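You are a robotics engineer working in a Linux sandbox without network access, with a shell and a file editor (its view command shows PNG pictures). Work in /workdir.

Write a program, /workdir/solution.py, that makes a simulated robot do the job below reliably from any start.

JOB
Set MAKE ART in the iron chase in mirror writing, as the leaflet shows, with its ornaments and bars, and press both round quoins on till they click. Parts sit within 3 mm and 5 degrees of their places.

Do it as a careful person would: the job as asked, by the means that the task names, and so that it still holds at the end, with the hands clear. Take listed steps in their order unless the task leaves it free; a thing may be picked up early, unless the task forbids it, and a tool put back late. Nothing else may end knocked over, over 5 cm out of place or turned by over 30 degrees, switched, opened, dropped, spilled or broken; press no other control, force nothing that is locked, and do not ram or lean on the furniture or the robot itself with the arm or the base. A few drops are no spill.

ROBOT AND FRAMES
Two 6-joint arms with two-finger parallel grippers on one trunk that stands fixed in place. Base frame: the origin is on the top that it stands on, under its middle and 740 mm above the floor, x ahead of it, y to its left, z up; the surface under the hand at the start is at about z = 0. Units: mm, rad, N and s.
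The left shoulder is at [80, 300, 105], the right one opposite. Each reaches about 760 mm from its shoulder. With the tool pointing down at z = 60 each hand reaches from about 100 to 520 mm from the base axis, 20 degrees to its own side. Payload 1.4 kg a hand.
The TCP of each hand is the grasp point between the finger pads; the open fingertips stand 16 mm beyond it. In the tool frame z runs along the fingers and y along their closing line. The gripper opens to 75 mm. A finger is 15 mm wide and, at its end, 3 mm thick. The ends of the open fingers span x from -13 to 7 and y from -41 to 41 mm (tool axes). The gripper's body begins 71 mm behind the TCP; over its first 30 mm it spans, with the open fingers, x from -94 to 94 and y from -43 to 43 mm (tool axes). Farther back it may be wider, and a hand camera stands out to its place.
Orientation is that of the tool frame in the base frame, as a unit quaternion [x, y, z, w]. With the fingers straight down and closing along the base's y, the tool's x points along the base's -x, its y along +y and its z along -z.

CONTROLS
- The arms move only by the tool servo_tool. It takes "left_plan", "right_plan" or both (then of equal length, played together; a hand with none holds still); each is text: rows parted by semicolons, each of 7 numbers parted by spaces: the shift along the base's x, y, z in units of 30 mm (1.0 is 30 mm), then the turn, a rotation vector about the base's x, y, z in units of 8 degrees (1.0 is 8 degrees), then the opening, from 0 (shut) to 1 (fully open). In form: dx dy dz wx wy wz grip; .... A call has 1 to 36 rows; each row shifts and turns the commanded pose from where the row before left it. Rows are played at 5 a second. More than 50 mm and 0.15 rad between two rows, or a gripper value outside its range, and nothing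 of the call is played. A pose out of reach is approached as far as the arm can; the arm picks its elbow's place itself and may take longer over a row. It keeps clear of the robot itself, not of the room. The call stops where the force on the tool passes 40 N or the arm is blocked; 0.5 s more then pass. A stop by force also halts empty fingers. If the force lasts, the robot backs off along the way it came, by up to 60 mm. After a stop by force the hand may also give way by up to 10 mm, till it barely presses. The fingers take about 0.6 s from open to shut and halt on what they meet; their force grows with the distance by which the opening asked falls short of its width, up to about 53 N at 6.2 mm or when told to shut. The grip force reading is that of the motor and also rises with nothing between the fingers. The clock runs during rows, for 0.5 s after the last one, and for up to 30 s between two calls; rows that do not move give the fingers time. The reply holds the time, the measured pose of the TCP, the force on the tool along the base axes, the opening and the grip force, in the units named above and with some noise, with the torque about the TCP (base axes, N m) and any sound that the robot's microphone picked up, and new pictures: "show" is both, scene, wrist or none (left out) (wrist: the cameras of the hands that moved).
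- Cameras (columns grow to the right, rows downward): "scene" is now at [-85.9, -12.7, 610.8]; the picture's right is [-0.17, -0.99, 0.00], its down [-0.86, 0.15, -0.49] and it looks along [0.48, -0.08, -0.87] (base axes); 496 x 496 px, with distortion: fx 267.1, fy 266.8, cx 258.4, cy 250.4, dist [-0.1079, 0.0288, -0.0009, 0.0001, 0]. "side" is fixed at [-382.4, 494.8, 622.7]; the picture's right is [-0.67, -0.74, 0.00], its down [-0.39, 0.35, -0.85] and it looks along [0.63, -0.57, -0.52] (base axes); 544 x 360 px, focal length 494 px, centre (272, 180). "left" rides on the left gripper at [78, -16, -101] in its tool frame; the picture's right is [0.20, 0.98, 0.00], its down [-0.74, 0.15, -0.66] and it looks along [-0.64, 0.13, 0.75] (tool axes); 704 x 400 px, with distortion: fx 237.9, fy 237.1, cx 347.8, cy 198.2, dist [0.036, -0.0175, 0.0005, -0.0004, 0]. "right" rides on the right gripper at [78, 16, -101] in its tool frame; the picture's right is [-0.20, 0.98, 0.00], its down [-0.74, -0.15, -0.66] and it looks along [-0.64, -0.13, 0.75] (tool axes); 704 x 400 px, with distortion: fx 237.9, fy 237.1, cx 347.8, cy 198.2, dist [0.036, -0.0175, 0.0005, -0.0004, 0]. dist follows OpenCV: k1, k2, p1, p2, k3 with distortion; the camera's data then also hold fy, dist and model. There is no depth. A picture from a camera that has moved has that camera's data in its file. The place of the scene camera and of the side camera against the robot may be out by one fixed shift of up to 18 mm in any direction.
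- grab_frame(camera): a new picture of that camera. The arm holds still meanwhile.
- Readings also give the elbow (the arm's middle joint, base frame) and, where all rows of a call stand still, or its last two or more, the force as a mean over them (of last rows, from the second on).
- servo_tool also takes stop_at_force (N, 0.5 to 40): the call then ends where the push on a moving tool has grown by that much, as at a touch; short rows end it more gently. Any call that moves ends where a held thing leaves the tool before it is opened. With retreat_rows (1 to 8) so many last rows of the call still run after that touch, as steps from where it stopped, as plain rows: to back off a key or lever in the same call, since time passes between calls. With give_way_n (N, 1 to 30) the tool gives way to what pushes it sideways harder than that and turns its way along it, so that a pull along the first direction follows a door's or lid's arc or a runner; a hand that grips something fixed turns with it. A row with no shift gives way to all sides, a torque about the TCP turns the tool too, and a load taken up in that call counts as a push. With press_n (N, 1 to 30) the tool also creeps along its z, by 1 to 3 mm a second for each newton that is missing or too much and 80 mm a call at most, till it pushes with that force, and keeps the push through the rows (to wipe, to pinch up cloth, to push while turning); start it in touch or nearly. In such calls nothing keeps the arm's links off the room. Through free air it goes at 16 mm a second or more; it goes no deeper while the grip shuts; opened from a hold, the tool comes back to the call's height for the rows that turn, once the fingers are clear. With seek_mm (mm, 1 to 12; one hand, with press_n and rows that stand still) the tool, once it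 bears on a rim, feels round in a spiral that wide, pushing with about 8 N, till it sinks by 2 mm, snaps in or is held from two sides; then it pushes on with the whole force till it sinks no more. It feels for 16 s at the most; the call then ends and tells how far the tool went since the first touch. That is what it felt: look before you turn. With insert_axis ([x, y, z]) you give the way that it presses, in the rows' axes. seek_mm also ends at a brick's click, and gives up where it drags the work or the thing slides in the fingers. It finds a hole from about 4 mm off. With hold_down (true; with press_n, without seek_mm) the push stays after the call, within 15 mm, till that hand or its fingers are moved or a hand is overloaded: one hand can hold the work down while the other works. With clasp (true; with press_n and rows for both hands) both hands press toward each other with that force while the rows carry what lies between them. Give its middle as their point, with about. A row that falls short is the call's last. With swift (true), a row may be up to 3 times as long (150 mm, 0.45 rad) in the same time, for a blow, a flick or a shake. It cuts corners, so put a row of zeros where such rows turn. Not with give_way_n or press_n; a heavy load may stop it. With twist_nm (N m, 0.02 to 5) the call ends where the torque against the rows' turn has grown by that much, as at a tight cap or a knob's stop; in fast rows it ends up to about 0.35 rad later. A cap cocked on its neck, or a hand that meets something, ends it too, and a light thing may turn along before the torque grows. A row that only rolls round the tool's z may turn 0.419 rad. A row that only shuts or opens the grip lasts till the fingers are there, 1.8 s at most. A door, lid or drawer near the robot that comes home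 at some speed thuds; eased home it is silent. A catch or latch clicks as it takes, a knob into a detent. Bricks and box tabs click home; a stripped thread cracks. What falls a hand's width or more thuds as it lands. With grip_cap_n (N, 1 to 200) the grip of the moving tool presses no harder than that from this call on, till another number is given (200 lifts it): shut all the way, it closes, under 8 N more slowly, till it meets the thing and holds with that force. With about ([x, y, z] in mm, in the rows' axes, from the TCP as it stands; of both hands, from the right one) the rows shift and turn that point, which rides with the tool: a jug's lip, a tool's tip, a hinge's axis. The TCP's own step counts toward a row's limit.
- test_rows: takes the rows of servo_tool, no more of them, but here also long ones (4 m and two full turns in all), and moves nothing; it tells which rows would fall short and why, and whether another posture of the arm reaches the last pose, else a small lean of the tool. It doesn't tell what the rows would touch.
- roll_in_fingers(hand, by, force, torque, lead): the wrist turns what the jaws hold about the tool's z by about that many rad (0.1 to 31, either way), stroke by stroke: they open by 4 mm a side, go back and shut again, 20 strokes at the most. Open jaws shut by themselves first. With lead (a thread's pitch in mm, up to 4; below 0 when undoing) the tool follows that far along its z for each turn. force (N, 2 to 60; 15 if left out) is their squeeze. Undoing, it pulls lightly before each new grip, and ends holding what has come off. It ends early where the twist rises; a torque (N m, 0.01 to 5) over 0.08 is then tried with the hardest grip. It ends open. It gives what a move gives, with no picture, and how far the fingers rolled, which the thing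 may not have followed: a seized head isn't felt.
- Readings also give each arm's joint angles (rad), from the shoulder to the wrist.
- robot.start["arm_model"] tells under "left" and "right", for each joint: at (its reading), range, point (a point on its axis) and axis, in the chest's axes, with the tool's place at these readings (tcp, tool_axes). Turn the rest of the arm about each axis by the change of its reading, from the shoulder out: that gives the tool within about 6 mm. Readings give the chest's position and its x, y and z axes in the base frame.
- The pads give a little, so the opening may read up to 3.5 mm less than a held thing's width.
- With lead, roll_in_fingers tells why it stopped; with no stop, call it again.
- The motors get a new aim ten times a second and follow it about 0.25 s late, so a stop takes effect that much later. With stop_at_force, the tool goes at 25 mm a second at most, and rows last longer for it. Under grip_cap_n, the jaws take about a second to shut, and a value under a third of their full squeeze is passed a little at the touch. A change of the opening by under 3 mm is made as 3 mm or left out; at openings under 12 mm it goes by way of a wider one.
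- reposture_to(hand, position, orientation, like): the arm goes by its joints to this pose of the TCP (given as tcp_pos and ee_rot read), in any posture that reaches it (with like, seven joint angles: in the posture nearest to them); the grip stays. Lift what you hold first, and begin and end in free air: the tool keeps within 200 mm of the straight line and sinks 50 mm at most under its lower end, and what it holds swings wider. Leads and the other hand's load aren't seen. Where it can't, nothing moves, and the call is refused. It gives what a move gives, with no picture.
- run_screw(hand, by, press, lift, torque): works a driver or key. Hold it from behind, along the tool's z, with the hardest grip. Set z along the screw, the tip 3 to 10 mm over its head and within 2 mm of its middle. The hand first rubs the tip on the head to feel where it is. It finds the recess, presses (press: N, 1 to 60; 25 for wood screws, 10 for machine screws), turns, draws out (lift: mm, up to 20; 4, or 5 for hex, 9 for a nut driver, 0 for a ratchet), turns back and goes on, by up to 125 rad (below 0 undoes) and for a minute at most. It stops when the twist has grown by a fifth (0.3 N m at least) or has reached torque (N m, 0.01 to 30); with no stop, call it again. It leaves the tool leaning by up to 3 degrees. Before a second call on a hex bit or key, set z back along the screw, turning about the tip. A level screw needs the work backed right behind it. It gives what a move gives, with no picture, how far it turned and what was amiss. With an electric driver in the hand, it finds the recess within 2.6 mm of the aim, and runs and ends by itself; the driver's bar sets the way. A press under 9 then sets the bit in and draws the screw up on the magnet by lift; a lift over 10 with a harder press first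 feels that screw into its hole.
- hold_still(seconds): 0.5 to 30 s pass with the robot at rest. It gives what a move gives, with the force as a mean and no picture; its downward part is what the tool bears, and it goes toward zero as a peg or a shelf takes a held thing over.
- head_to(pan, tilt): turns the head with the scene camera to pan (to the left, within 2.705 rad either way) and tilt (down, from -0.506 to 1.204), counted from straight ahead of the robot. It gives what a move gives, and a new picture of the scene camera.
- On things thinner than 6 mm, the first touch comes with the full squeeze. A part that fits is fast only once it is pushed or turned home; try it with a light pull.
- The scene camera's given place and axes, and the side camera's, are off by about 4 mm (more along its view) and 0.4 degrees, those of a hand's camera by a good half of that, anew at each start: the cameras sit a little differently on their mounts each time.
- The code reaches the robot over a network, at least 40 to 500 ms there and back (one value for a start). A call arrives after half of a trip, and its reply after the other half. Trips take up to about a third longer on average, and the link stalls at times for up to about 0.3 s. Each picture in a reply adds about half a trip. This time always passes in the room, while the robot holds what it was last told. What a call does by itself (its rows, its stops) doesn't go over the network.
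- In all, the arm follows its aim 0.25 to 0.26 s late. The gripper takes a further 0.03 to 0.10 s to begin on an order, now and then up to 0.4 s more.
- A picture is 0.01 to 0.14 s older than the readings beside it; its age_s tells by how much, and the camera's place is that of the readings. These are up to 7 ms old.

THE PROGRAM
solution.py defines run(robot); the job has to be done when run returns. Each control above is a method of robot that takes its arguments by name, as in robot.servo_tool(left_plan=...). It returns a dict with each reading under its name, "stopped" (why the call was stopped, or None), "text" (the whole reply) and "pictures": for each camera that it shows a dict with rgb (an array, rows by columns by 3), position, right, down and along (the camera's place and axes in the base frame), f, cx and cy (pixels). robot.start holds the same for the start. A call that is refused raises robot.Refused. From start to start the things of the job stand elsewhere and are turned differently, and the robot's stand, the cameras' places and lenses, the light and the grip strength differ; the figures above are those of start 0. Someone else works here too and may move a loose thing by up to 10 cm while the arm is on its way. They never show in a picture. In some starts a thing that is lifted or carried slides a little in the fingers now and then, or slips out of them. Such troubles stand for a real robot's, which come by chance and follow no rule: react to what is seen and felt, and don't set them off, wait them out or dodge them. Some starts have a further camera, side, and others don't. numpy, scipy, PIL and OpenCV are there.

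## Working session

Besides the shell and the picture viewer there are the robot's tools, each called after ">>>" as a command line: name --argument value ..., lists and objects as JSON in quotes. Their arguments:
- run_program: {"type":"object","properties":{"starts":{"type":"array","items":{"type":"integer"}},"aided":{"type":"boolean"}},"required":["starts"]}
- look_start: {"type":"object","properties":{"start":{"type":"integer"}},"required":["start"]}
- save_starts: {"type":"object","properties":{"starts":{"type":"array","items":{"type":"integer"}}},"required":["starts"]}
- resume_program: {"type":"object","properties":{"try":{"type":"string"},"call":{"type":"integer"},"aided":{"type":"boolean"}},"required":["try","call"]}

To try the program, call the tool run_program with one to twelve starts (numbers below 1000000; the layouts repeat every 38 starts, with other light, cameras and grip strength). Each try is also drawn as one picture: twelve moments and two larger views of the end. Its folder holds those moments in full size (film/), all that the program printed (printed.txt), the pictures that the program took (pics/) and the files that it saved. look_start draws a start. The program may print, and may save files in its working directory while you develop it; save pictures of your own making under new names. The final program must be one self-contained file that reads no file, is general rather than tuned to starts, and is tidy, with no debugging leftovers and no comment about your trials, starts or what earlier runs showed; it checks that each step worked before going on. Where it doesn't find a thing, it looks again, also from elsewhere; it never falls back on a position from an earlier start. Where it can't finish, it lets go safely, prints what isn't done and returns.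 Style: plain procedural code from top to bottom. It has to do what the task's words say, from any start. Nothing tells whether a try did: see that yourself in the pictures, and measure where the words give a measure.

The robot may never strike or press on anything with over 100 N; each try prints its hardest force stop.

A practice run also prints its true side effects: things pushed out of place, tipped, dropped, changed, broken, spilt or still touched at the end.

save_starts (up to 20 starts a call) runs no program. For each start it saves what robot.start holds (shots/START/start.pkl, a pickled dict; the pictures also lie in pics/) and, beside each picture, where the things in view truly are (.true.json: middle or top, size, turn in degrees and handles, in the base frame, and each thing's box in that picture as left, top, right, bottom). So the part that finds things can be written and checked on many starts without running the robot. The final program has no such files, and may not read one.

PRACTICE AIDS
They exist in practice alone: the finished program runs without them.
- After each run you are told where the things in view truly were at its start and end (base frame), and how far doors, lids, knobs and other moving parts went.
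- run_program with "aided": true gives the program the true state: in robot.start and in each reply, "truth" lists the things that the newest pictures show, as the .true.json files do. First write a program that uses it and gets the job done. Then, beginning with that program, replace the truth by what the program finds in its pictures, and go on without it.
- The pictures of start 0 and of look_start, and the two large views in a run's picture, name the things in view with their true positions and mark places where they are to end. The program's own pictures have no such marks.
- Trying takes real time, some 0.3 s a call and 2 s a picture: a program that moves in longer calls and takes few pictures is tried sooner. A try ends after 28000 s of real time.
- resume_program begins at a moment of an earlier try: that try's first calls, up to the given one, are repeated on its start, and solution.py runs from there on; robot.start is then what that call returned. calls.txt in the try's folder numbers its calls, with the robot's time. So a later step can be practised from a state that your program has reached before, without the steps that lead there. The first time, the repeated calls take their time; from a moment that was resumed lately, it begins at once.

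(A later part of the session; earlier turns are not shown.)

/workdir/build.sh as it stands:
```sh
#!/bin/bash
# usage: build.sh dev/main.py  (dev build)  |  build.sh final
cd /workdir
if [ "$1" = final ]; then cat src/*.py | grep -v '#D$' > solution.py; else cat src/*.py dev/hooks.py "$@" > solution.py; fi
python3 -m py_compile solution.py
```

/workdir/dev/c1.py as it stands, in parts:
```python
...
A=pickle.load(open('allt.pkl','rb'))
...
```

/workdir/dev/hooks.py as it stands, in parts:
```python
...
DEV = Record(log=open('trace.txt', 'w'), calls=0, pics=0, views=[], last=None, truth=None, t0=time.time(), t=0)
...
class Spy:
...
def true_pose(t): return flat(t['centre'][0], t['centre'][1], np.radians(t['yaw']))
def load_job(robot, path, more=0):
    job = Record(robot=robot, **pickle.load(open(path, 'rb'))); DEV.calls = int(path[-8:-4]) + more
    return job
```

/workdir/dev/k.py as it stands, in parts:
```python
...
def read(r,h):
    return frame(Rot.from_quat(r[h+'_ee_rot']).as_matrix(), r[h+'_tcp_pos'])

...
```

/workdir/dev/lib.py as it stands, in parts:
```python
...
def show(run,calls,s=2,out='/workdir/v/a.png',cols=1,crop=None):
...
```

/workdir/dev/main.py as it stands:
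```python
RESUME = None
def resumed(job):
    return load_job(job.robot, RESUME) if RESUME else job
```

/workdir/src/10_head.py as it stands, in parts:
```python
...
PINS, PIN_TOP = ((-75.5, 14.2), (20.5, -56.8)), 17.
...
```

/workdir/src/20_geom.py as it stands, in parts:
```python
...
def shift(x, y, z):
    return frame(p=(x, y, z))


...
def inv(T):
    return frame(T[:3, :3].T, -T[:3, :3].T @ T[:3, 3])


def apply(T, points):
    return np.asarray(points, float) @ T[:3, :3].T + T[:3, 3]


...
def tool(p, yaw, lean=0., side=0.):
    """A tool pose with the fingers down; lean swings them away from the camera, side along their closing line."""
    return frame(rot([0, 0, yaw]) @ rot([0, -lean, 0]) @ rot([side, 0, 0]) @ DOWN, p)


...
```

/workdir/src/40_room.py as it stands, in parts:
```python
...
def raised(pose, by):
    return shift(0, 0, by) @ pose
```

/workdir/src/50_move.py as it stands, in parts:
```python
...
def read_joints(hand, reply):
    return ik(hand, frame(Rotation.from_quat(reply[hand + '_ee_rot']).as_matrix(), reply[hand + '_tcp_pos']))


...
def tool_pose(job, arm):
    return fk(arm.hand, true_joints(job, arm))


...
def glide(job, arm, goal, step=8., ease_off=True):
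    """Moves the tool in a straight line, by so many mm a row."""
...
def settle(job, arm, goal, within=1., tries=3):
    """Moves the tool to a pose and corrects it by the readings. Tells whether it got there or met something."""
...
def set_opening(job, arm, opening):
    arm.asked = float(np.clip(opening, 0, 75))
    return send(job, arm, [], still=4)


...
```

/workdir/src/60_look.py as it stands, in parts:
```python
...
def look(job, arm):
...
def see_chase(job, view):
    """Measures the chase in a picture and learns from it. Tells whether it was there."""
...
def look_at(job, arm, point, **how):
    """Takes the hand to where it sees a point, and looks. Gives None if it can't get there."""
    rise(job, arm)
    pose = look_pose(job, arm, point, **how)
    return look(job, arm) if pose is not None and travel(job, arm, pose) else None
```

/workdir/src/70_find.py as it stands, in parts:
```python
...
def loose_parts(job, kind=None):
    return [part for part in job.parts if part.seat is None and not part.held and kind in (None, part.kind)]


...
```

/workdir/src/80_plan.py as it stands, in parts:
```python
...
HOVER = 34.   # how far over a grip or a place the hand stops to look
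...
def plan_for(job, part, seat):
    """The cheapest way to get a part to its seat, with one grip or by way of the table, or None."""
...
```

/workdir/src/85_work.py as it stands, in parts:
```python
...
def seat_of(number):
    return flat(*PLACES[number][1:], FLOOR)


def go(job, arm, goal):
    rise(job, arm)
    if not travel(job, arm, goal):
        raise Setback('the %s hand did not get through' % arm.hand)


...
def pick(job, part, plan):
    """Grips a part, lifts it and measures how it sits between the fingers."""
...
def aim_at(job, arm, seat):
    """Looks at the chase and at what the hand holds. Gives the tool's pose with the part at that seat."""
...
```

```bash
cd /workdir && grep -n 'PLAN\|SETBACK\|gaps\|TEXT' runs/018_start29/trace.txt | cut -c1-200 | head -120
```

```text
129:[48 125s] PLAN M right 0.0 40 60 0.3 None
177:[70 168s] gaps M [ 8.49 -0.88] 0.98
200:[81 186s] gaps M [-0.66 -1.89] 0.19
202:[81 186s] PLAN A right 0.87 42 62 1.29 None
256:[108 234s] gaps A [ 2.59 12.1 ] -0.08
276:[118 250s] gaps A [ 1.31 -0.42] 0.08
278:[118 250s] PLAN K right 0.0 33 53 0.0 None
330:[142 293s] gaps K [10.59 -1.31] 0.79
354:[154 312s] gaps K [-1.05 -1.6 ] 0.23
356:[154 312s] PLAN E left 10.34 42 62 14.75 [130.  80.]
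368:[160 329s] TEXT servo_tool ["left hand out of reach, approached as far as the arm can: row 4 (row 4: the arm would meet the robot's body; short by 4.0 mm and 0.017 rad)"]
371:[160 329s] SETBACK the fingers met something beside the E
386:[164 337s] PLAN E left 9.77 42 62 14.92 [220. 170.]
394:[168 346s] TEXT servo_tool ["left hand out of reach, approached as far as the arm can: row 2 (row 2: the arm would meet the robot's body; short by 6.0 mm and 0.017 rad)"]
397:[168 346s] SETBACK the fingers met something beside the E
409:[171 351s] PLAN E left 7.27 28 42 16.52 [160.  80.]
441:[186 383s] PLAN E right 0.0 42 62 0.3 None
493:[211 433s] gaps E [ 2.19 12.1 ] -0.25
513:[221 450s] gaps E [ 1.28 -0.97] 0.22
515:[221 450s] PLAN long bar right 0.0 14 34 0.0 None
565:[246 502s] gaps long bar [ 0.   12.49] 0.01
586:[257 521s] gaps long bar [0.06 2.24] -0.81
609:[268 539s] gaps long bar [ 0.37 -0.82] -0.21
611:[268 539s] PLAN diamond right 0.0 42 62 0.1 None
658:[290 581s] gaps diamond [ 3.38 12.91] -0.69
679:[299 597s] gaps diamond [1.79 0.93] -1.42
700:[310 617s] gaps diamond [-1.06  0.26] -0.15
702:[310 617s] PLAN A left 0.87 42 62 1.17 None
752:[334 666s] gaps A [-2.46 11.49] -0.29
776:[346 689s] gaps A [-0.95  0.04] -0.04
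778:[346 689s] PLAN R left 0.87 32 52 0.96 None
828:[372 740s] gaps R [12.97 -2.26] -0.62
850:[384 761s] gaps R [-0.15 -1.87] 1.42
852:[384 761s] PLAN T left 0.22 42 62 0.22 None
906:[411 813s] gaps T [-1.92 10.55] 0.61
929:[422 831s] gaps T [-1.89 -0.93] 0.87
931:[422 831s] PLAN tree left 0.22 42 62 0.22 None
978:[445 873s] gaps tree [11.05 11.21] 0.48
1000:[457 893s] gaps tree [11.01 -0.05] -0.08
1022:[469 915s] gaps tree [ 0.93 -0.42] 0.27
1024:[469 915s] PLAN long bar right 0.32 14 34 2.06 None
1112:[510 995s] gaps long bar [1.65 9.06] -0.42
1133:[521 1013s] gaps long bar [1.43 0.99] -1.51
1153:[531 1030s] gaps long bar [ 1.2  -1.18] -0.28
1155:[531 1030s] PLAN side bar right 0.49 14 34 1.49 None
1221:[562 1088s] gaps side bar [7.21 0.94] -0.18
1243:[574 1108s] gaps side bar [-0.57  0.7 ] -1.11
1245:[574 1108s] PLAN quoin right 0.0 26 46 0.0 None
1430:[665 1274s] SETBACK the quoin does not go onto its pin
1449:[674 1292s] PLAN quoin right 0.0 26 46 0.0 None
1637:[767 1461s] SETBACK the quoin does not go onto its pin
1655:[774 1475s] PLAN quoin right 0.0 26 46 0.0 None
1840:[864 1640s] SETBACK the quoin does not go onto its pin
1860:[872 1656s] PLAN quoin right 0.0 26 46 0.0 None
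2050:[967 1831s] SETBACK the quoin does not go onto its pin
2068:[974 1846s] PLAN quoin right 0.0 26 46 0.0 None
2259:[1070 2018s] SETBACK the quoin does not go onto its pin
2278:[1079 2036s] PLAN quoin right 0.0 26 46 0.0 None
2353:[1116 2113s] TEXT servo_tool ['heard: snap']
2356:[1118 2117s] TEXT servo_tool ['stopped in row 2 (right hand): the force on the tool passed its limit at 40 N (the readings are from after the stop); the commanded pose is now the measured one']
2360:[1118 2117s] PLAN quoin right 0.0 26 46 0.0 None
2403:[1139 2160s] TEXT servo_tool ['stopped in row 1 (right hand): the force on the tool passed its limit at 40 N (the readings are from after the stop); the commanded pose is now the measured one']
```

View /workdir/runs/018_start29/film.png

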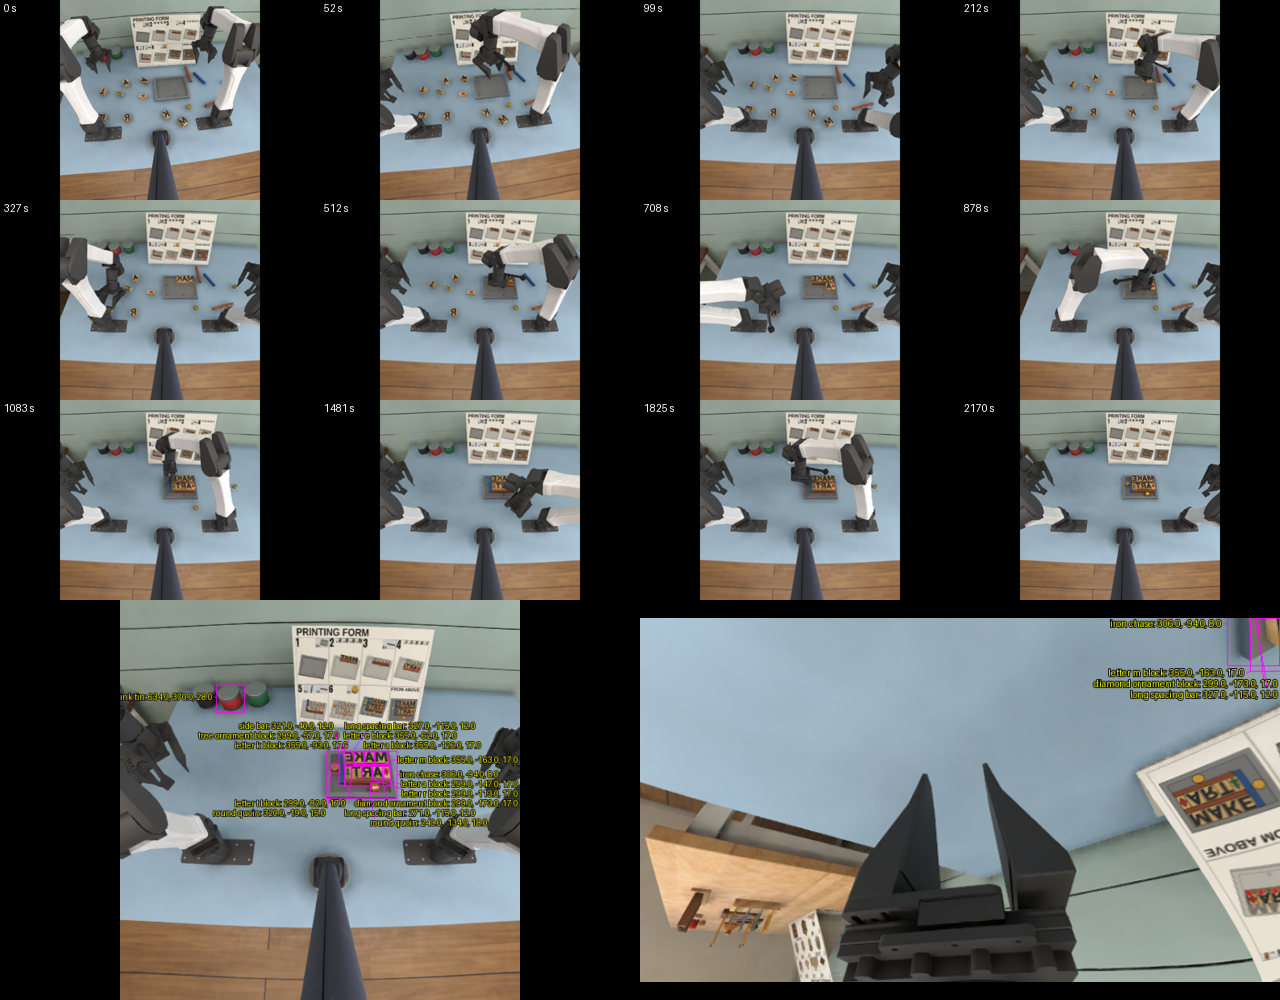

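```bash
cd /workdir && ls -la --time-style=full-iso runs/018_start29/state_00*.pkl runs/018_start29/trace.txt | head -3; ls -la --time-style=full-iso runs/018_start29/trace.txt; ls runs/018_start29/*.pkl | tail -22 | tr '\n' ' '; sed -n '1245,1330p' runs/018_start29/trace.txt | cut -c1-170
```

```text
-rw-r--r-- 1 agent agent  23389 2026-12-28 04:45:54.648463072 +0000 runs/018_start29/state_0029.pkl
-rw-r--r-- 1 agent agent  26874 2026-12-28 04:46:57.264401359 +0000 runs/018_start29/state_0068.pkl
-rw-r--r-- 1 agent agent  26877 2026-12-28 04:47:09.663401191 +0000 runs/018_start29/state_0081.pkl
-rw-r--r-- 1 agent agent 225750 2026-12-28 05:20:04.197526809 +0000 runs/018_start29/trace.txt
runs/018_start29/state_0384.pkl runs/018_start29/state_0409.pkl runs/018_start29/state_0422.pkl runs/018_start29/state_0443.pkl runs/018_start29/state_0469.pkl runs/018_start29/state_0508.pkl runs/018_start29/state_0531.pkl runs/018_start29/state_0560.pkl runs/018_start29/state_0574.pkl runs/018_start29/state_0665.pkl runs/018_start29/state_0674.pkl runs/018_start29/state_0767.pkl runs/018_start29/state_0774.pkl runs/018_start29/state_0864.pkl runs/018_start29/state_0872.pkl runs/018_start29/state_0967.pkl runs/018_start29/state_0974.pkl runs/018_start29/state_1070.pkl runs/018_start29/state_1079.pkl runs/018_start29/state_1118.pkl runs/018_start29/state_1141.pkl runs/018_start29/views.pkl [574 1108s] PLAN quoin right 0.0 26 46 0.0 None
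[575 1113s]   send right [335.82 -20.24  55.87] lag [  3.  -6. -16.   6.  -1.  -1.] F [0.86, 0.29, -1.24] open 45.8 0.0
[575 1113s]  travel right 12.82 8.0 0
[576 1120s]   send right [ 163.13 -173.54   57.35] lag [-4. -0.  4.  9.  6. 19.] F [1.56, 1.98, 0.78] open 45.8 0.0
[577 1121s]   send right [ 163.13 -173.54   57.35] lag [-4. -0.  4.  8.  6. 16.] F [2.02, 1.53, 0.78] open 45.8 0.1
[577 1121s]  look #130 right
[577 1121s]  fit quoin share 0.67 47 d [-0.54  2.23 -0.19  0.06  0.03  0.09] sd [  0.44   0.65   1.04   6.01   6.01 133.35] at [ 162.   -171.08   -0.61] 22.31
[578 1123s]   send right [ 162.13 -172.07   42.61] lag [-1.  9.  4. -7.  6.  7.] F [0.46, -0.05, 1.82] open 45.8 0.0
[578 1123s]  settle [14.09  1.55] 2.0
[579 1124s]   send right [ 161.78 -172.62   23.17] lag [ -5.  16.   3. -10.   1. -12.] F [-1.42, 0.59, 2.1] open 45.8 0.2
[579 1124s]  settle [19.27  1.91] 1.8
[580 1126s]   send right [ 161.49 -173.21   22.36] lag [ -5.   9.   4. -10.   0.  -4.] F [-1.02, 0.36, 1.59] open 24.4 53.8
[581 1129s]   send right [ 162.66 -172.45   62.45] lag [ -4. -14.  -8.   5. -11.   4.] F [0.5, -0.29, -2.86] open 24.4 54.0
[581 1129s]  settle [41.11  1.48] 4.0
[582 1130s]   send right [ 162.81 -172.76   62.95] lag [ -6. -11.  -8.   4.  -9.   5.] F [0.53, 0.02, -2.3] open 24.4 54.0
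[582 1130s]  look #131 right
[582 1130s]  fit quoin share 0.59 22 d [ -1.     1.03   0.78 -18.33 -18.46  -0.01] sd [ 0.61  0.74  0.91 16.86 16.19 10.  ] at [ 161.21 -172.18   39.94] 21.25
[582 1130s]  travel right 11.73 8.0 0
[583 1134s]   send right [317.81 -16.33  59.08] lag [ -7.  11. -17.  13.   2.  -5.] F [-4.2, -4.56, -2.24] open 24.4 54.2
[584 1134s]   send right [317.91 -16.33  59.08] lag [ -6.  11. -16.  12.   2.  -5.] F [-3.11, -3.04, -1.91] open 24.4 54.3
[584 1134s]  look #132 right
[584 1134s]  fit chase share 0.98 161 d [-0.31  0.28  0.79  1.46  2.41  1.02] sd [0.21 0.19 0.24 3.12 3.23 2.21] at [305.31 -90.17   0.79] -89.78
[584 1134s]  fit quoin share 0.82 31 d [ 0.66 -0.42  0.15  8.48 10.72  0.01] sd [ 0.6   0.7   0.98 14.33 14.94 10.  ] at [317.98 -14.58  36.25] -44.8
[585 1136s]   send right [320.23 -13.71  54.91] lag [  6.  19. -17.   2. -10.  -6.] F [-0.42, -1.53, -0.63] open 24.4 54.1
[586 1138s]   send right [319.64 -14.3   52.19] lag [  7.  15. -20.  15.  -9.  -5.] F [-1.57, -3.04, -1.57] open 24.4 54.3
[586 1138s]  settle [5.6  2.03 1.77] 1.2
[587 1138s]   send right [319.64 -14.2   52.19] lag [  7.  15. -20.  15.  -9.  -5.] F [-1.89, -2.88, -1.26] open 24.4 54.1
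[587 1138s]  look #133 right
[587 1138s]  fit chase share 0.96 157 d [0.17 0.59 0.86 2.95 2.18 1.37] sd [0.2  0.2  0.25 3.09 3.26 2.21] at [305.75 -90.44   0.86] -89.73
[587 1138s]  fit quoin share 0.79 30 d [0.22 0.02 0.48 4.67 6.62 0.01] sd [ 0.61  0.71  0.95 13.37 14.14 10.  ] at [320.13 -12.82  29.81] -44.91
[588 1140s]   send right [317.3  -17.23  41.9 ] lag [  6.  19. -11.   5. -10.  -3.] F [0.9, -0.12, 1.26] open 24.4 54.2
[589 1142s]   send right [316.98 -15.95  42.49] lag [  4.  12. -18.   6. -10.  -3.] F [-1.82, -3.22, -1.02] open 24.4 54.6
[590 1143s]   send right [317.24 -16.1   43.31] lag [ -6. -16. -20.   4.  -9.   0.] F [-0.3, 0.46, -2.64] open 24.4 53.8
[590 1143s]  settle [6.82 4.78 3.91 3.26] 0.9
[591 1145s]   send right [316.73 -16.76  40.1 ] lag [ -8.  21.  18. -28.  -9.  10.] F [0.14, 1.48, 6.03] open 24.4 54.2
[591 1145s] quoin [ 1.06 -2.49 11.73]
[592 1147s]   send right [316.82 -17.2   39.81] lag [-11.  33.  28. -36.  -7.  11.] F [2.04, 4.84, 9.93] open 24.4 54.0
[592 1147s] quoin [ 1.32 -2.22 11.45]
[593 1150s]   send right [316.3  -17.34  39.57] lag [ -0.  44.  20. -21.   5.  10.] F [2.6, 4.32, 11.59] open 24.4 54.0
[593 1150s] quoin [ 1.33 -2.3  11.24]
[594 1152s]   send right [317.54 -17.04  40.83] lag [-12.  44.  -7. -35.   0.  15.] F [-4.85, -2.92, 4.9] open 24.4 53.6
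[594 1152s] quoin [ 0.91 -1.57 12.48]
[595 1154s]   send right [317.52 -14.72  40.89] lag [  3.  44.  -7. -30.  -4.  -2.] F [-2.88, -3.81, 4.14] open 24.4 53.9
[595 1154s] quoin [-1.27 -1.33 12.53]
[596 1156s]   send right [318.3  -15.22  59.21] lag [ -5.  16. -20.  13.   7.   5.] F [-3.62, -3.51, -2.22] open 24.4 54.6
[596 1156s]  settle [21.53  3.34] 4.0
[597 1157s]   send right [318.34 -15.16  59.21] lag [ -5.  16. -20.  12.   7.   5.] F [-3.07, -2.9, -1.88] open 24.4 54.1
[597 1157s]  look #134 right
[597 1157s]  fit chase share 0.99 161 d [ 0.12 -0.26  0.79  1.36  2.02  1.7 ] sd [0.2  0.18 0.23 3.12 3.22 2.07] at [305.11 -90.36   0.79] -89.68
[597 1157s]  fit quoin share 0.84 31 d [0.12 0.05 0.14 2.38 3.93 0.01] sd [ 0.6   0.71  0.91 13.27 14.15 10.  ] at [318.92 -14.22  36.96] -44.75
[598 1159s]   send right [317.49 -16.78  49.05] lag [ 8. 14. -6.  3. -9.  1.] F [1.08, 1.14, 1.12] open 24.4 54.2
[599 1160s]   send right [317.18 -15.95  49.15] lag [  6.  14. -27.  17.  -7.  -6.] F [0.03, -0.94, -0.55] open 24.4 54.3
[600 1162s]   send right [316.65 -16.28  49.23] lag [  6.  14. -35.  19.  -7.  -7.] F [-2.49, -4.15, -2.05] open 24.4 54.1
[600 1162s]  settle [6.09 4.87 4.48 4.71] 1.2
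[601 1163s]   send right [316.66 -16.17  49.43] lag [  6.  14. -34.  19.  -7.  -7.] F [-1.81, -3.28, -1.78] open 24.4 53.9
[601 1163s]  look #135 right
[601 1163s]  fit chase share 0.98 160 d [0.13 0.34 0.97 2.51 2.68 0.87] sd [0.2  0.2  0.24 3.05 3.2  2.12] at [305.69 -90.35   0.97] -89.69
[601 1163s]  fit quoin share 0.86 32 d [-0.05  0.11  0.02  2.85  2.31  0.01] sd [ 0.59  0.68  0.9  12.8  14.02 10.  ] at [317.23 -15.24  27.18] -44.6
[602 1164s]   send right [316.67 -17.06  42.2 ] lag [ -3.  19. -10.   4.  -9.  -4.] F [-0.87, -0.22, 0.93] open 24.4 54.5
[603 1166s]   send right [317.14 -16.82  42.79] lag [  6.  16. -22.   7. -10.  -4.] F [-3.39, -4.69, -1.74] open 24.4 54.1
[604 1167s]   send right [317.34 -16.33  42.89] lag [  6.  15. -27.   8.  -8.  -3.] F [-1.26, -2.3, -1.36] open 24.4 54.0
[604 1167s]  settle [4.91 4.74 4.03 3.57] 0.9
[605 1169s]   send right [317.64 -16.46  39.88] lag [  4.  24.  12. -19.  -3.   9.] F [2.63, 3.93, 7.41] open 24.4 54.0
[605 1169s] quoin [ 0.93 -1.15 11.52]
[606 1171s]   send right [316.96 -16.5   39.2 ] lag [-10.  27.  38. -42.   9.  10.] F [1.69, 5.66, 11.84] open 24.4 54.0
[606 1171s] quoin [ 0.89 -1.89 10.84]
[607 1174s]   send right [316.08 -16.5   40.42] lag [  3.  18.  13. -12.  14.  -5.] F [3.86, 4.3, 6.46] open 24.4 54.2
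[607 1174s] quoin [ 0.39 -2.27 12.11]
[608 1176s]   send right [317.41 -16.81  40.82] lag [-14.  48. -14. -15.   4.  13.] F [-4.53, -2.64, 5.46] open 24.4 54.0
[608 1176s] quoin [ 0.84 -1.34 12.48]
[609 1179s]   send right [317.38 -15.99  40.57] lag [  5.  47. -14. -28.  -1.  -6.] F [-2.0, -2.7, 4.87] open 24.4 53.7
[609 1179s] quoin [ 0.24 -1.21 12.23]
[610 1180s]   send right [319.16 -14.6   58.42] lag [ -2.   8. -12.   9.   4.   2.] F [-3.17, -3.01, -2.17] open 24.4 54.0
[610 1180s]  settle [21.89  3.96] 4.0
[611 1181s]   send right [319.26 -14.6   58.52] lag [ -2.   7. -11.   8.   4.   2.] F [-2.57, -2.74, -1.59] open 24.4 54.3
[611 1181s]  look #136 right
[611 1181s]  fit chase share 0.99 164 d [ 0.09 -0.22  0.72  1.35  1.91  1.71] sd [0.19 0.18 0.23 3.11 3.23 2.03] at [305.24 -90.26   0.72] -89.63
[611 1181s]  fit quoin share 0.87 33 d [-0.01  0.05 -0.08  0.83  0.62  0.  ] sd [ 0.58  0.7   0.9  13.12 14.03 10.  ] at [319.8  -13.66  36.2 ] -44.58
[612 1183s]   send right [315.72 -16.36  49.58] lag [  6. -18.   2.  -3.  -6.  -5.] F [4.44, 4.53, -0.21] open 24.4 54.0
[613 1184s]   send right [315.51 -13.98  52.91] lag [  5. -18.  -8.   3.   3.  -4.] F [-0.14, -1.31, -2.62] open 24.4 54.1
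[613 1184s]  settle [6.11 4.2  0.92] 1.2
[614 1185s]   send right [315.51 -13.98  53.01] lag [  5. -18.  -8.   2.   3.  -4.] F [0.18, -0.52, -2.38] open 24.4 54.3
[614 1185s]  look #137 right
[614 1185s]  fit chase share 1.0 163 d [ 0.18  0.11  0.36  1.09  1.22 -0.55] sd [0.18 0.18 0.22 3.03 3.17 2.01] at [305.56 -90.32   0.36] -89.73
[614 1185s]  fit quoin share 0.82 32 d [-0.    0.06  0.01  1.08  0.93  0.  ] sd [ 0.58  0.69  0.9  13.13 14.14 10.  ] at [316.1  -12.94  30.72] -44.75
[615 1187s]   send right [313.56 -16.34  42.24] lag [ 3. 19. -8. -0. -9. -2.] F [0.35, 0.13, 0.69] open 24.4 53.6
```

```bash
cd /workdir && sed -n '2335,2412p' runs/018_start29/trace.txt | cut -c1-170
```

```text
[1107 2095s]   send right [318.68 -15.36  50.44] lag [-6.  6. -8.  4.  4.  5.] F [-4.1, -4.34, -2.2] open 24.7 54.1
[1108 2096s]   send right [318.8  -17.97  48.73] lag [ -4. -18.   1.  -3.  -6.   3.] F [3.63, 4.39, -0.47] open 24.7 54.2
[1108 2096s]  settle [10.64  4.86  2.13  4.32] 1.2
[1109 2097s]   send right [318.8  -17.97  48.73] lag [ -4. -18.   1.  -3.  -6.   3.] F [2.14, 3.77, -0.41] open 24.7 53.8
[1109 2097s]  look #210 right
[1109 2097s]  fit chase share 0.99 162 d [ 0.1   0.11 -0.14  1.23 -0.13 -0.15] sd [0.19 0.17 0.21 2.9  3.04 1.85] at [306.07 -89.76  -0.14] -89.75
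[1109 2097s]  fit quoin share 0.76 28 d [-0.02  0.06  0.03 -0.51  0.34  0.  ] sd [ 0.93  0.28  0.94  9.24 17.37 10.  ] at [319.14 -15.48  26.06] -89.66
[1110 2099s]   send right [318.2  -17.6   45.74] lag [  5. -14.   9. -14.  -5.  -3.] F [2.22, 1.55, -0.29] open 24.7 54.1
[1111 2100s]   send right [319.22 -15.37  44.51] lag [  4.  13. -11. -11.  -5.   4.] F [-2.64, -4.4, -1.32] open 24.7 54.1
[1111 2100s]  settle [4.94 2.71 0.31] 0.9
[1112 2102s]   send right [318.05 -17.12  38.69] lag [ -7.  18.  16. -22.  -4.   5.] F [1.1, 3.56, 6.5] open 24.7 53.8
[1112 2102s] quoin [ 0.36 -1.44 11.15]
[1113 2104s]   send right [317.31 -17.03  37.14] lag [-11.  30.  29. -32.   5.   1.] F [0.86, 3.94, 9.05] open 24.7 54.3
[1113 2104s] quoin [ 0.06 -2.17  9.63]
[1114 2106s]   send right [317.05 -17.11  37.01] lag [  1.  32.  30. -25.   4.  -7.] F [2.28, 3.36, 9.04] open 24.7 53.7
[1114 2106s] quoin [ 0.13 -2.01  9.52]
[1115 2109s]   send right [320.44 -16.38  29.99] lag [-12.  19. -10. -11.   3.   6.] F [-4.17, -3.25, -0.08] open 24.7 54.1
[1115 2109s] quoin [-0.63  0.94  2.48]
[1116 2113s] TEXT servo_tool ['heard: snap']
[1116 2113s]   send right [319.46 -17.21  23.93] lag [-14.  43. -64.  44.   2.   8.] F [-1.32, 1.76, 21.9] open 24.7 53.4
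[1117 2116s]   send right [320.21 -15.98  27.75] lag [-0.  6.  7. -5. -1.  0.] F [0.9, 0.89, 0.42] open 35.6 0.0
[1118 2117s] TEXT servo_tool ['stopped in row 2 (right hand): the force on the tool passed its limit at 40 N (the readings are from after the stop); the commanded pose is
[1118 2117s]   send right [321.99 -13.99  25.43] lag [ -0. -36. -97. 125.   0.   1.] F None open 35.6 0.0
[1118 2117s]  settle [26.83 29.28] BLOCKED
[1118 2117s] STATE 13 quoin
[1118 2117s] PLAN quoin right 0.0 26 46 0.0 None
[1119 2121s]   send right [321.57 -14.55  53.93] lag [ -1. -15. -21.  14.  -0.  -1.] F [0.11, -0.2, -2.52] open 35.6 0.0
[1119 2121s]  settle [31.39  2.99] 4.0
[1120 2123s]   send right [321.39 -14.29  54.34] lag [  0. -15. -19.  13.  -2.  -2.] F [-0.54, -0.55, -1.71] open 45.8 0.0
[1120 2123s]  settle [2.54] 4.0
[1120 2123s]  travel right 10.65 8.0 0
[1121 2128s]   send right [ 154.78 -189.94   56.31] lag [-2. -4.  1. 14. -3. -8.] F [0.38, 1.1, 0.61] open 45.8 0.0
[1122 2129s]   send right [ 154.87 -189.8    56.34] lag [-3. -5.  1. 13. -3. -5.] F [0.08, 0.41, 0.72] open 45.8 0.0
[1122 2129s]  look #211 right
[1122 2129s]  fit quoin share 0.83 58 d [-2.42 -0.6  -0.62  0.29  0.19  0.05] sd [  0.35   0.53   0.93   5.92   5.96 133.35] at [ 153.57 -190.93   -0.62] 22.46
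[1123 2131s]   send right [ 151.47 -190.39   42.32] lag [ 0.  1.  6. -6. 10. -0.] F [1.27, -0.34, 1.67] open 45.8 0.1
[1123 2131s]  settle [13.25  1.3 ] 2.0
[1124 2133s]   send right [ 153.46 -191.38   22.68] lag [ 7. -1.  9. -4.  7. -5.] F [-0.49, 0.74, 1.94] open 45.8 0.1
[1124 2133s]  settle [18.96  1.75] 1.8
[1125 2134s]   send right [ 153.5  -191.38   22.18] lag [ 4. -3.  8. -1.  7. -6.] F [0.04, -0.47, 2.48] open 24.4 53.7
[1126 2137s]   send right [ 151.67 -190.12   61.38] lag [  4. -11. -14.  13.   7.  -3.] F [0.76, -1.26, -3.14] open 24.4 54.0
[1126 2137s]  settle [41.23  2.09] 4.0
[1127 2138s]   send right [ 151.67 -190.12   61.48] lag [  4. -11. -14.  12.   7.  -3.] F [0.78, -1.29, -2.41] open 24.4 54.1
[1127 2138s]  look #212 right
[1127 2138s]  fit quoin share 0.79 30 d [ 0.43 -0.66  1.03  3.46  1.39 -0.01] sd [ 0.65  0.73  1.   14.03 14.74 10.  ] at [ 152.22 -190.6    39.2 ] 22.47
[1127 2138s]  travel right 19.35 8.0 0
[1128 2140s]   send right [ 249.94 -111.85   61.06] lag [10.  3. -3. -1. -3.  2.] F [-2.84, -3.07, -1.99] open 24.4 54.1
[1129 2141s]   send right [ 249.93 -111.85   61.13] lag [ 9.  3. -2. -2. -3.  2.] F [-1.98, -2.31, -1.77] open 24.4 54.0
[1129 2141s]  look #213 right
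[1129 2141s]  fit chase share 0.94 273 d [-0.01 -0.01  0.11 -3.84 -0.73 -0.15] sd [0.15 0.12 0.15 2.26 2.97 1.33] at [305.96 -89.66   0.11] -89.75
[1129 2141s]  fit quoin share 0.62 23 d [-0.21  0.06  0.14  1.33 -0.12 -0.  ] sd [ 0.64  0.71  1.06 16.18 16.54 10.  ] at [ 250.47 -112.39   39.  ] 45.19
[1130 2143s]   send right [ 247.78 -110.08   51.82] lag [  5.   1.  16. -12.   9.  -6.] F [0.64, -0.12, 0.81] open 24.4 54.7
[1130 2143s]  settle [9.21 0.72] 1.2
[1131 2144s]   send right [ 247.68 -110.08   51.68] lag [  5.   2.  16. -12.   9.  -6.] F [0.42, -0.46, 0.47] open 24.4 54.1
[1131 2144s]  look #214 right
[1131 2144s]  fit chase share 0.93 260 d [-0.84  0.25  0.1  -3.64  1.88 -2.05] sd [0.15 0.12 0.15 2.43 2.9  1.38] at [306.21 -88.82   0.1 ] -89.86
[1131 2144s]  fit quoin share 0.74 28 d [-0.    0.03  0.03  0.42 -0.09 -0.  ] sd [ 0.58  0.7   0.96 14.34 14.58 10.  ] at [ 248.04 -110.62   29.57] 45.19
[1132 2146s]   send right [ 246.63 -109.94   42.15] lag [ 2.  3.  8. -7. 11. -3.] F [0.56, -0.54, 1.18] open 24.4 54.1
[1133 2147s]   send right [ 247.22 -109.35   42.09] lag [ -6. -18. -12.  -4.  12.  -3.] F [0.4, 1.31, -1.76] open 24.4 53.6
[1134 2149s]   send right [ 247.56 -109.36   43.96] lag [ -4. -14. -13.   8.   8.  -3.] F [-0.75, -0.22, -2.52] open 24.4 54.1
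[1134 2149s]  settle [7.38 2.59 2.32 0.43] 0.9
[1135 2151s]   send right [ 246.58 -109.9    35.93] lag [  5.   9.  12. -15.  -8.  -1.] F [1.37, 0.34, 4.7] open 24.4 54.0
[1135 2151s] quoin [ 0.8  -2.51  8.58]
[1136 2153s]   send right [ 246.69 -110.28   35.74] lag [ -7.  25.  17. -38. -12.  12.] F [-0.58, 0.83, 8.56] open 24.4 54.1
[1136 2153s] quoin [ 1.14 -2.49  8.38]
[1137 2155s]   send right [ 247.05 -110.79   35.52] lag [ -6.  20.  30. -44. -31.   9.] F [1.37, 2.24, 10.83] open 24.4 54.1
[1137 2155s] quoin [ 1.34 -2.35  8.16]
[1138 2159s]   send right [ 243.45 -112.35   29.44] lag [ -1.  20.   1. -19. -48.   3.] F [0.72, 0.07, 26.87] open 24.4 54.2
[1139 2160s] TEXT servo_tool ['stopped in row 1 (right hand): the force on the tool passed its limit at 40 N (the readings are from after the stop); the commanded pose is
[1139 2160s]   send right [ 244.34 -110.45   25.31] lag [-1. -9. -7. 21. -6. -3.] F [0.59, -0.09, 26.07] open 36.4 0.0
[1140 2162s]   send right [ 247.05 -109.19   50.52] lag [ -1. -17. -17.  29.   4.   1.] F [0.36, -0.67, -2.05] open 36.4 0.0
[1141 2164s]   send right [ 245.78 -110.43   52.14] lag [ -3. -13. -22.  34.  14.   3.] F [0.4, -0.37, -1.6] open 36.4 0.0
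[1141 2164s]  settle [29.32  5.13  2.92] 4.0
[1141 2164s] STATE 13 quoin
[1141 2164s] STATE end
[1142 2165s]   send right [ 247.04 -108.89   52.31] lag [  1. -16. -21.  31.   8.  -3.] F [-0.72, -0.72, -2.05] open 36.4 0.1
[1142 2165s]  settle [4.47 4.78] 4.0
[1142 2165s]  travel right 19.75 8.0 0
```

```bash
cd /workdir && cat > /tmp/q.py <<'EOF'
exec(open('dev/lib.py').read())
show('018_start29',[133,210,214,212],3,cols=2,crop=(230,110,470,290))
print(A[0][0] if 'A' in globals() else pickle.load(open('allt.pkl','rb'))[0][0])
EOF
python3 /tmp/q.py
```

```text
{'name': 'iron chase', 'centre': [298.0, -64.0, 8.0], 'size': [205.0, 168.0, 15.0], 'yaw': -91.0, 'tilt': 0, 'foot_top_z': [0.0, 15.0], 'box': [-30, -49, 31, 49]}
```

View /workdir/v/a.png

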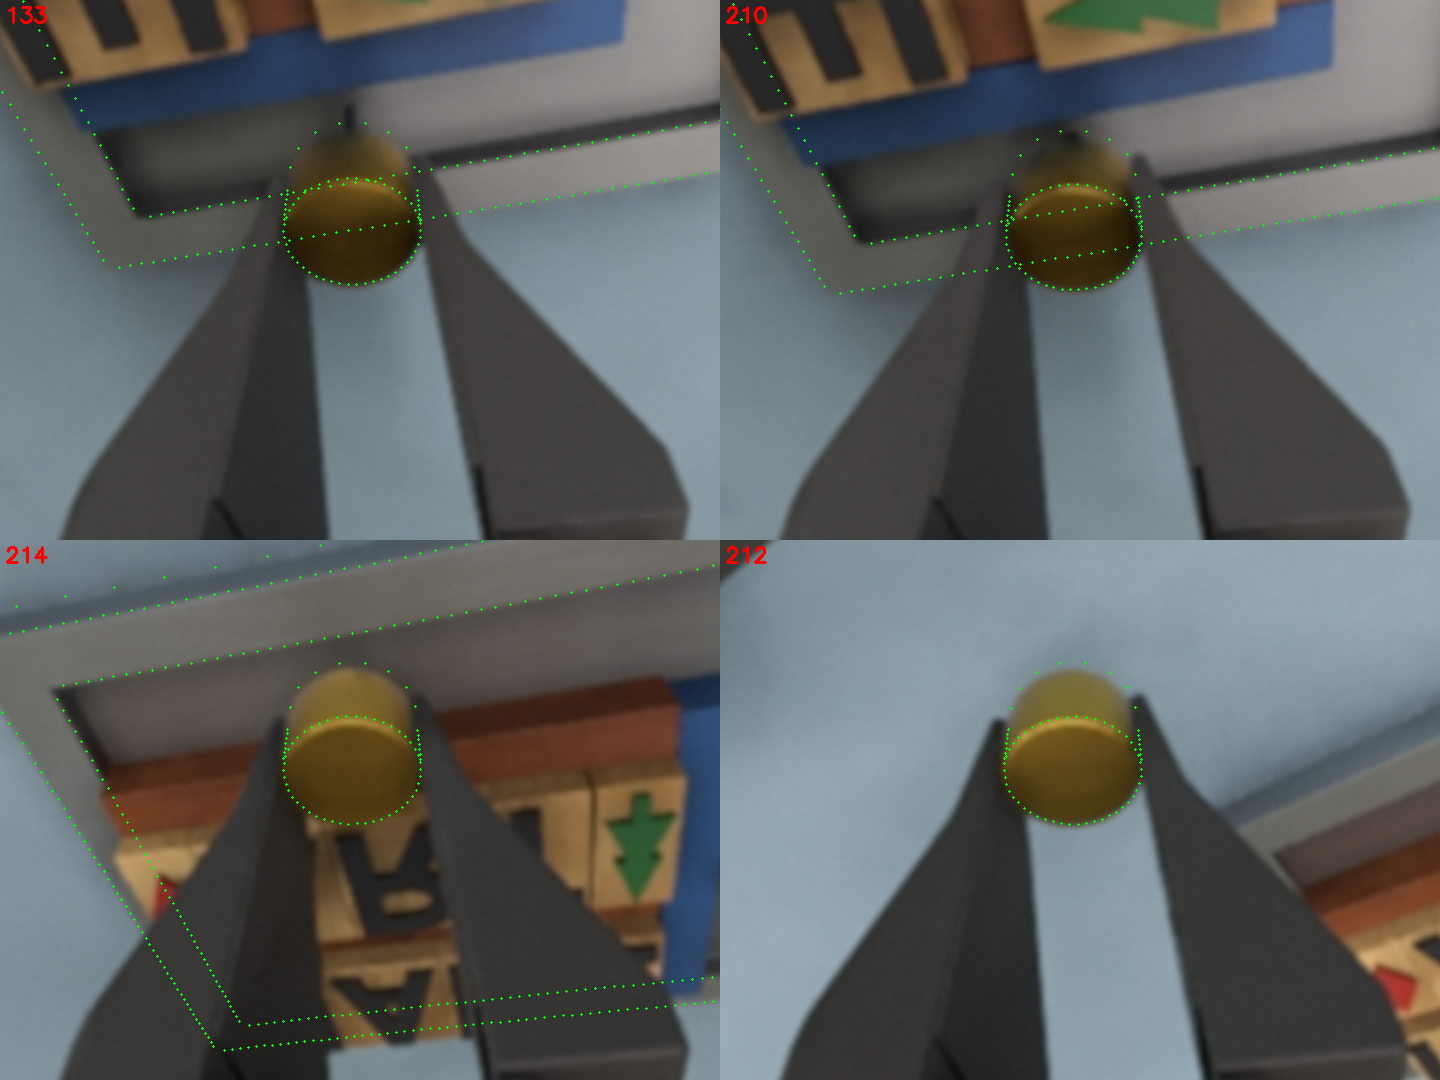

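```bash
cd /workdir && cat > dev/g1.py <<'EOF'
def resumed(job): return job
def tq(job):
    ch = [true_pose(t) for t in DEV.truth if 'chase' in t['name']]
    if ch: DEV.chase = ch[0]
    qs = [(apply(inv(DEV.chase), t['centre']) - (*DEV.pin, 15), t['tilt']) for t in DEV.truth if 'quoin' in t['name']]
    return min(qs, key=lambda q: np.linalg.norm(q[0])) if qs else None
def rel(job, arm, seat): return apply(inv(job.chase), (tool_pose(job, arm) @ arm.load.in_hand)[:3, 3]) - seat[:3, 3]
def run(robot):
    robot = Spy(robot); job = load_job(robot, '/workdir/runs/018_start29/state_0574.pkl')
    arm = job.arms['right']; print('check', arm.q - read_joints('right', robot.start))
    number = 12; DEV.pin = PINS[0]
    part, plan = min(((p, plan_for(job, p, seat_of(number))) for p in loose_parts(job, 'quoin')), key=lambda x: x[1].cost)
    pick(job, part, plan); seat = plan.seat
    go(job, arm, raised(job.chase @ seat @ inv(part.in_hand), HOVER))
    for off in ((0, 0), (0, 0), (-2, 0), (-2, 0), (-4, 0), (2, 0), (-2, 2), (-2, -2), (-2, 4), (-2, -4), (-2, 6), (-2, -6)):
        over = shift(*off, 0) @ seat
        goal = aim_at(job, arm, over); a = rel(job, arm, seat); ta = tq(job)
        settle(job, arm, raised(goal, 18), 1.5); b = rel(job, arm, seat)
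        r = glide(job, arm, raised(goal, 4), 3); c = rel(job, arm, seat)
        look(job, arm)
        print(off, 'hover', a, ta, 'pre', b, 'end', c, tq(job), 'F', r['right_mean force'])
        settle(job, arm, raised(goal, 27), 3)
EOF
./build.sh dev/g1.py
```

```text
(no output)
```

>>> resume_program --try "018_start29" --call 574 --aided true

```text
start 29: the program ran to its end; ended at 1249 s after 85 calls; force stops 0; side effects: quoin is still touched; picture: runs/019_start29/film.png
truly, at the start (base frame, mm): iron chase middle [305.0, -94.0, 8.0], turned -90.0 degrees; letter m block middle [79.0, -126.0, 12.0], turned -57.0 degrees; letter a block middle [372.0, 67.0, 12.0], turned 160.0 degrees; letter k block middle [129.0, -42.0, 12.0], turned -70.0 degrees; letter e block middle [153.0, 311.0, 12.0], turned -16.0 degrees; diamond ornament block middle [257.0, 78.0, 12.0], turned 173.0 degrees; letter a block middle [368.0, 184.0, 12.0], turned -75.0 degrees; letter r block middle [133.0, 168.0, 12.0], turned -86.0 degrees; letter t block middle [318.0, 325.0, 12.0], turned 75.0 degrees; tree ornament block middle [294.0, 221.0, 12.0], turned -31.0 degrees; long spacing bar middle [405.0, -225.0, 7.0], turned 5.0 degrees; long spacing bar middle [173.0, -339.0, 7.0], turned -76.0 degrees; side bar middle [362.0, -291.0, 7.0], turned -152.0 degrees; round quoin middle [163.0, -176.0, 10.0], turned -60.0 degrees; round quoin middle [310.0, -449.0, 10.0], turned 150.0 degrees; ink tin middle [634.0, 370.0, 28.0], turned 0.0 degrees
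truly, at the end (base frame, mm): iron chase middle [306.0, -94.0, 8.0], turned -90.0 degrees; letter m block middle [354.0, -163.0, 17.0], turned -90.0 degrees; letter a block middle [354.0, -126.0, 17.0], turned -90.0 degrees; letter k block middle [354.0, -92.0, 17.0], turned -90.0 degrees; letter e block middle [354.0, -62.0, 17.0], turned -90.0 degrees; diamond ornament block middle [298.0, -173.0, 17.0], turned -90.0 degrees; letter a block middle [298.0, -146.0, 17.0], turned -90.0 degrees; letter r block middle [298.0, -113.0, 17.0], turned -90.0 degrees; letter t block middle [298.0, -82.0, 17.0], turned -90.0 degrees; tree ornament block middle [298.0, -57.0, 17.0], turned -90.0 degrees; long spacing bar middle [326.0, -115.0, 12.0], turned 90.0 degrees; long spacing bar middle [270.0, -115.0, 12.0], turned 90.0 degrees; side bar middle [320.0, -38.0, 12.0], turned 180.0 degrees; round quoin middle [312.0, -20.0, 41.0], turned -125.0 degrees; round quoin middle [310.0, -449.0, 10.0], turned 150.0 degrees; leaflet middle [596.0, -101.0, 133.0], turned -91.0 degrees
check [-0. -0.  0. -0.  0.  0.]
(0, 0) hover [-0.57 -2.6  29.22] (array([ 0.5, -2.2, 28. ]), 4) pre [ 0.73  0.23 18.08] end [ 2.78 -0.5  13.17] (array([ 4.5, -1.2, 14. ]), 5) F [1.77, 2.83, 9.09]
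(0, 0) hover [ 1.72 -2.05 27.05] (array([ 3.5, -2.2, 26. ]), 5) pre [ 0.24 -0.21 16.54] end [ 1.24 -0.31 11.92] (array([ 2.5, -1.2, 12. ]), 5) F [1.84, 3.2, 9.39]
(-2, 0) hover [ 1.03 -1.98 25.61] (array([ 2.5, -2.2, 25. ]), 5) pre [-1.34 -1.29 17.84] end [ 0.28 -1.75 12.8 ] (array([ 2.5, -2.2, 12. ]), 5) F [1.3, 2.93, 8.86]
(-2, 0) hover [ 0.07 -1.2  25.74] (array([ 1.5, -1.2, 25. ]), 5) pre [-1.06 -0.53 17.94] end [ 0.26 -1.98 13.92] (array([ 2.5, -2.2, 14. ]), 5) F [2.52, 3.53, 9.43]
(-4, 0) hover [ 0.   -0.92 25.82] (array([ 1.5, -1.2, 25. ]), 5) pre [-4.34 -0.59 16.31] end [-1.66 -3.1   9.18] (array([-0.5, -3.2, 10. ]), 5) F [2.62, 3.69, 7.59]
(2, 0) hover [-4.26 -1.16 26.9 ] (array([-2.5, -1.2, 26. ]), 6) pre [ 3.42  0.56 17.73] end [ 4.67 -0.99 13.84] (array([ 6.5, -1.2, 14. ]), 5) F [1.95, 2.68, 9.94]
(-2, 2) hover [ 4.06 -2.31 26.26] (array([ 5.5, -3.2, 26. ]), 5) pre [-2.19  1.64 19.12] end [ 0.69 -0.98 13.32] (array([ 2.5, -1.2, 14. ]), 5) F [0.16, 2.47, 8.88]
(-2, -2) hover [-1.22  0.8  23.93] (array([ 0.5,  0.8, 24. ]), 5) pre [-1.55 -1.49 18.33] end [-0.8  -5.55 11.73] (array([ 1.5, -6.2, 12. ]), 5) F [1.31, 1.33, 7.88]
(-2, 4) hover [-1.68 -4.11 27.43] (array([ 0.5, -4.2, 27. ]), 5) pre [-0.94  3.5  16.47] end [ 0.69  3.03 12.15] (array([ 2.5,  2.8, 12. ]), 5) F [1.66, 3.77, 9.98]
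(-2, -4) hover [-2.67  3.26 26.78] (array([-0.5,  1.8, 27. ]), 5) pre [-2.67 -3.64 18.39] end [-0.68 -6.27  9.66] (array([ 2.5, -8.2, 10. ]), 5) F [2.31, 2.03, 7.08]
(-2, 6) hover [-0.63 -5.45 25.16] (array([ 1.5, -7.2, 25. ]), 5) pre [-1.47  7.55 18.71] end [-0.58  4.31  9.78] (array([ 2.5,  2.8, 10. ]), 5) F [0.1, -1.43, 3.86]
(-2, -6) hover [-1.88  5.1  27.88] (array([ 0.5,  3.8, 28. ]), 5) pre [-0.91 -6.77 16.44] end [-0.39 -7.41 13.29] (array([ 2.5, -8.2, 14. ]), 5) F [1.81, 2.56, 9.3]
```

```bash
cd /workdir && cat > dev/g2.py <<'EOF'
def resumed(job): return job
def run(robot):
    robot = Spy(robot); job = load_job(robot, '/workdir/runs/018_start29/state_0574.pkl')
    arm, left = job.arms['right'], job.arms['left']
    for k, (pin, turn) in enumerate(((0, -.3), (1, .6))):
        set_opening(job, arm, 75)
        v = look_at(job, arm, apply(job.chase, (*PINS[pin], 5)), height=60, turn=turn, ahead=.15); see_chase(job, v)
        cv2.imwrite('pin%d.png' % k, v.rgb[:, :, ::-1])
    part, plan = min(((p, plan_for(job, p, seat_of(12))) for p in loose_parts(job, 'quoin')), key=lambda x: x[1].cost)
    pick(job, part, plan)
    glide(job, arm, tool((300, -150, 130), 0, .3), 20)
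    glide(job, arm, tool((330, -60, 150), 0, 0, 1.35), 20)
    glide(job, left, tool((380, 200, 130), 0, .3), 20)
    glide(job, left, tool((400, 20, 130), 0, 0, -1.35), 20)
    for k, p in enumerate(((400, -20, 120), (400, -55, 120))):
        glide(job, left, tool(p, 0, 0, -1.35), 10)
        cv2.imwrite('q%d.png' % k, look(job, left).rgb[:, :, ::-1])
    glide(job, left, tool((400, 20, 130), 0, 0, -1.35), 20)
    glide(job, arm, tool((310, -30, 160), 0, 0, 0), 20)
    for k, p in enumerate(((400, -10, 115), (400, -40, 105))):
        glide(job, left, tool(p, 0, 0, -1.35), 10)
        cv2.imwrite('q%d.png' % (k + 2), look(job, left).rgb[:, :, ::-1])
EOF
./build.sh dev/g2.py
```

```text
(no output)
```

>>> resume_program --try "018_start29" --call 574 --aided true

```text
start 29: the program ran to its end; ended at 1186 s after 29 calls; force stops 0; side effects: quoin is still touched; picture: runs/020_start29/film.png
truly, at the start (base frame, mm): iron chase middle [305.0, -94.0, 8.0], turned -90.0 degrees; letter m block middle [79.0, -126.0, 12.0], turned -57.0 degrees; letter a block middle [372.0, 67.0, 12.0], turned 160.0 degrees; letter k block middle [129.0, -42.0, 12.0], turned -70.0 degrees; letter e block middle [153.0, 311.0, 12.0], turned -16.0 degrees; diamond ornament block middle [257.0, 78.0, 12.0], turned 173.0 degrees; letter a block middle [368.0, 184.0, 12.0], turned -75.0 degrees; letter r block middle [133.0, 168.0, 12.0], turned -86.0 degrees; letter t block middle [318.0, 325.0, 12.0], turned 75.0 degrees; tree ornament block middle [294.0, 221.0, 12.0], turned -31.0 degrees; long spacing bar middle [405.0, -225.0, 7.0], turned 5.0 degrees; long spacing bar middle [173.0, -339.0, 7.0], turned -76.0 degrees; side bar middle [362.0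, -291.0, 7.0], turned -152.0 degrees; round quoin middle [163.0, -176.0, 10.0], turned -60.0 degrees; round quoin middle [310.0, -449.0, 10.0], turned 150.0 degrees; ink tin middle [634.0, 370.0, 28.0], turned 0.0 degrees
truly, at the end (base frame, mm): iron chase middle [305.0, -94.0, 8.0], turned -90.0 degrees; letter m block middle [354.0, -163.0, 17.0], turned -90.0 degrees; letter a block middle [354.0, -126.0, 17.0], turned -90.0 degrees; letter k block middle [354.0, -92.0, 17.0], turned -90.0 degrees; letter e block middle [354.0, -62.0, 17.0], turned -90.0 degrees; diamond ornament block middle [298.0, -173.0, 17.0], turned -90.0 degrees; letter a block middle [298.0, -146.0, 17.0], turned -90.0 degrees; letter r block middle [298.0, -113.0, 17.0], turned -90.0 degrees; letter t block middle [298.0, -82.0, 17.0], turned -90.0 degrees; tree ornament block middle [298.0, -56.0, 17.0], turned -90.0 degrees; long spacing bar middle [326.0, -115.0, 12.0], turned 90.0 degrees; long spacing bar middle [270.0, -115.0, 12.0], turned 90.0 degrees; side bar middle [319.0, -39.0, 12.0], turned 179.0 degrees; round quoin middle [326.0, -19.0, 144.0], turned 144.0 degrees; round quoin middle [310.0, -449.0, 10.0], turned 150.0 degrees; leaflet middle [596.0, -101.0, 133.0], turned -91.0 degrees
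[ WARN:0@3.383] global loadsave.cpp:1063 imwrite_ Unsupported depth image for selected encoder is fallbacked to CV_8U.
```

```bash
cd /workdir && python3 -c "
import cv2,numpy as np
I=[cv2.imread('runs/020_start29/%s.png'%n) for n in 'q0 q1 q2 q3 pin0 pin1'.split()]
cv2.imwrite('v/a.png',np.vstack([np.hstack(I[i:i+2]) for i in (0,2,4)]))"
```

```text
(no output)
```

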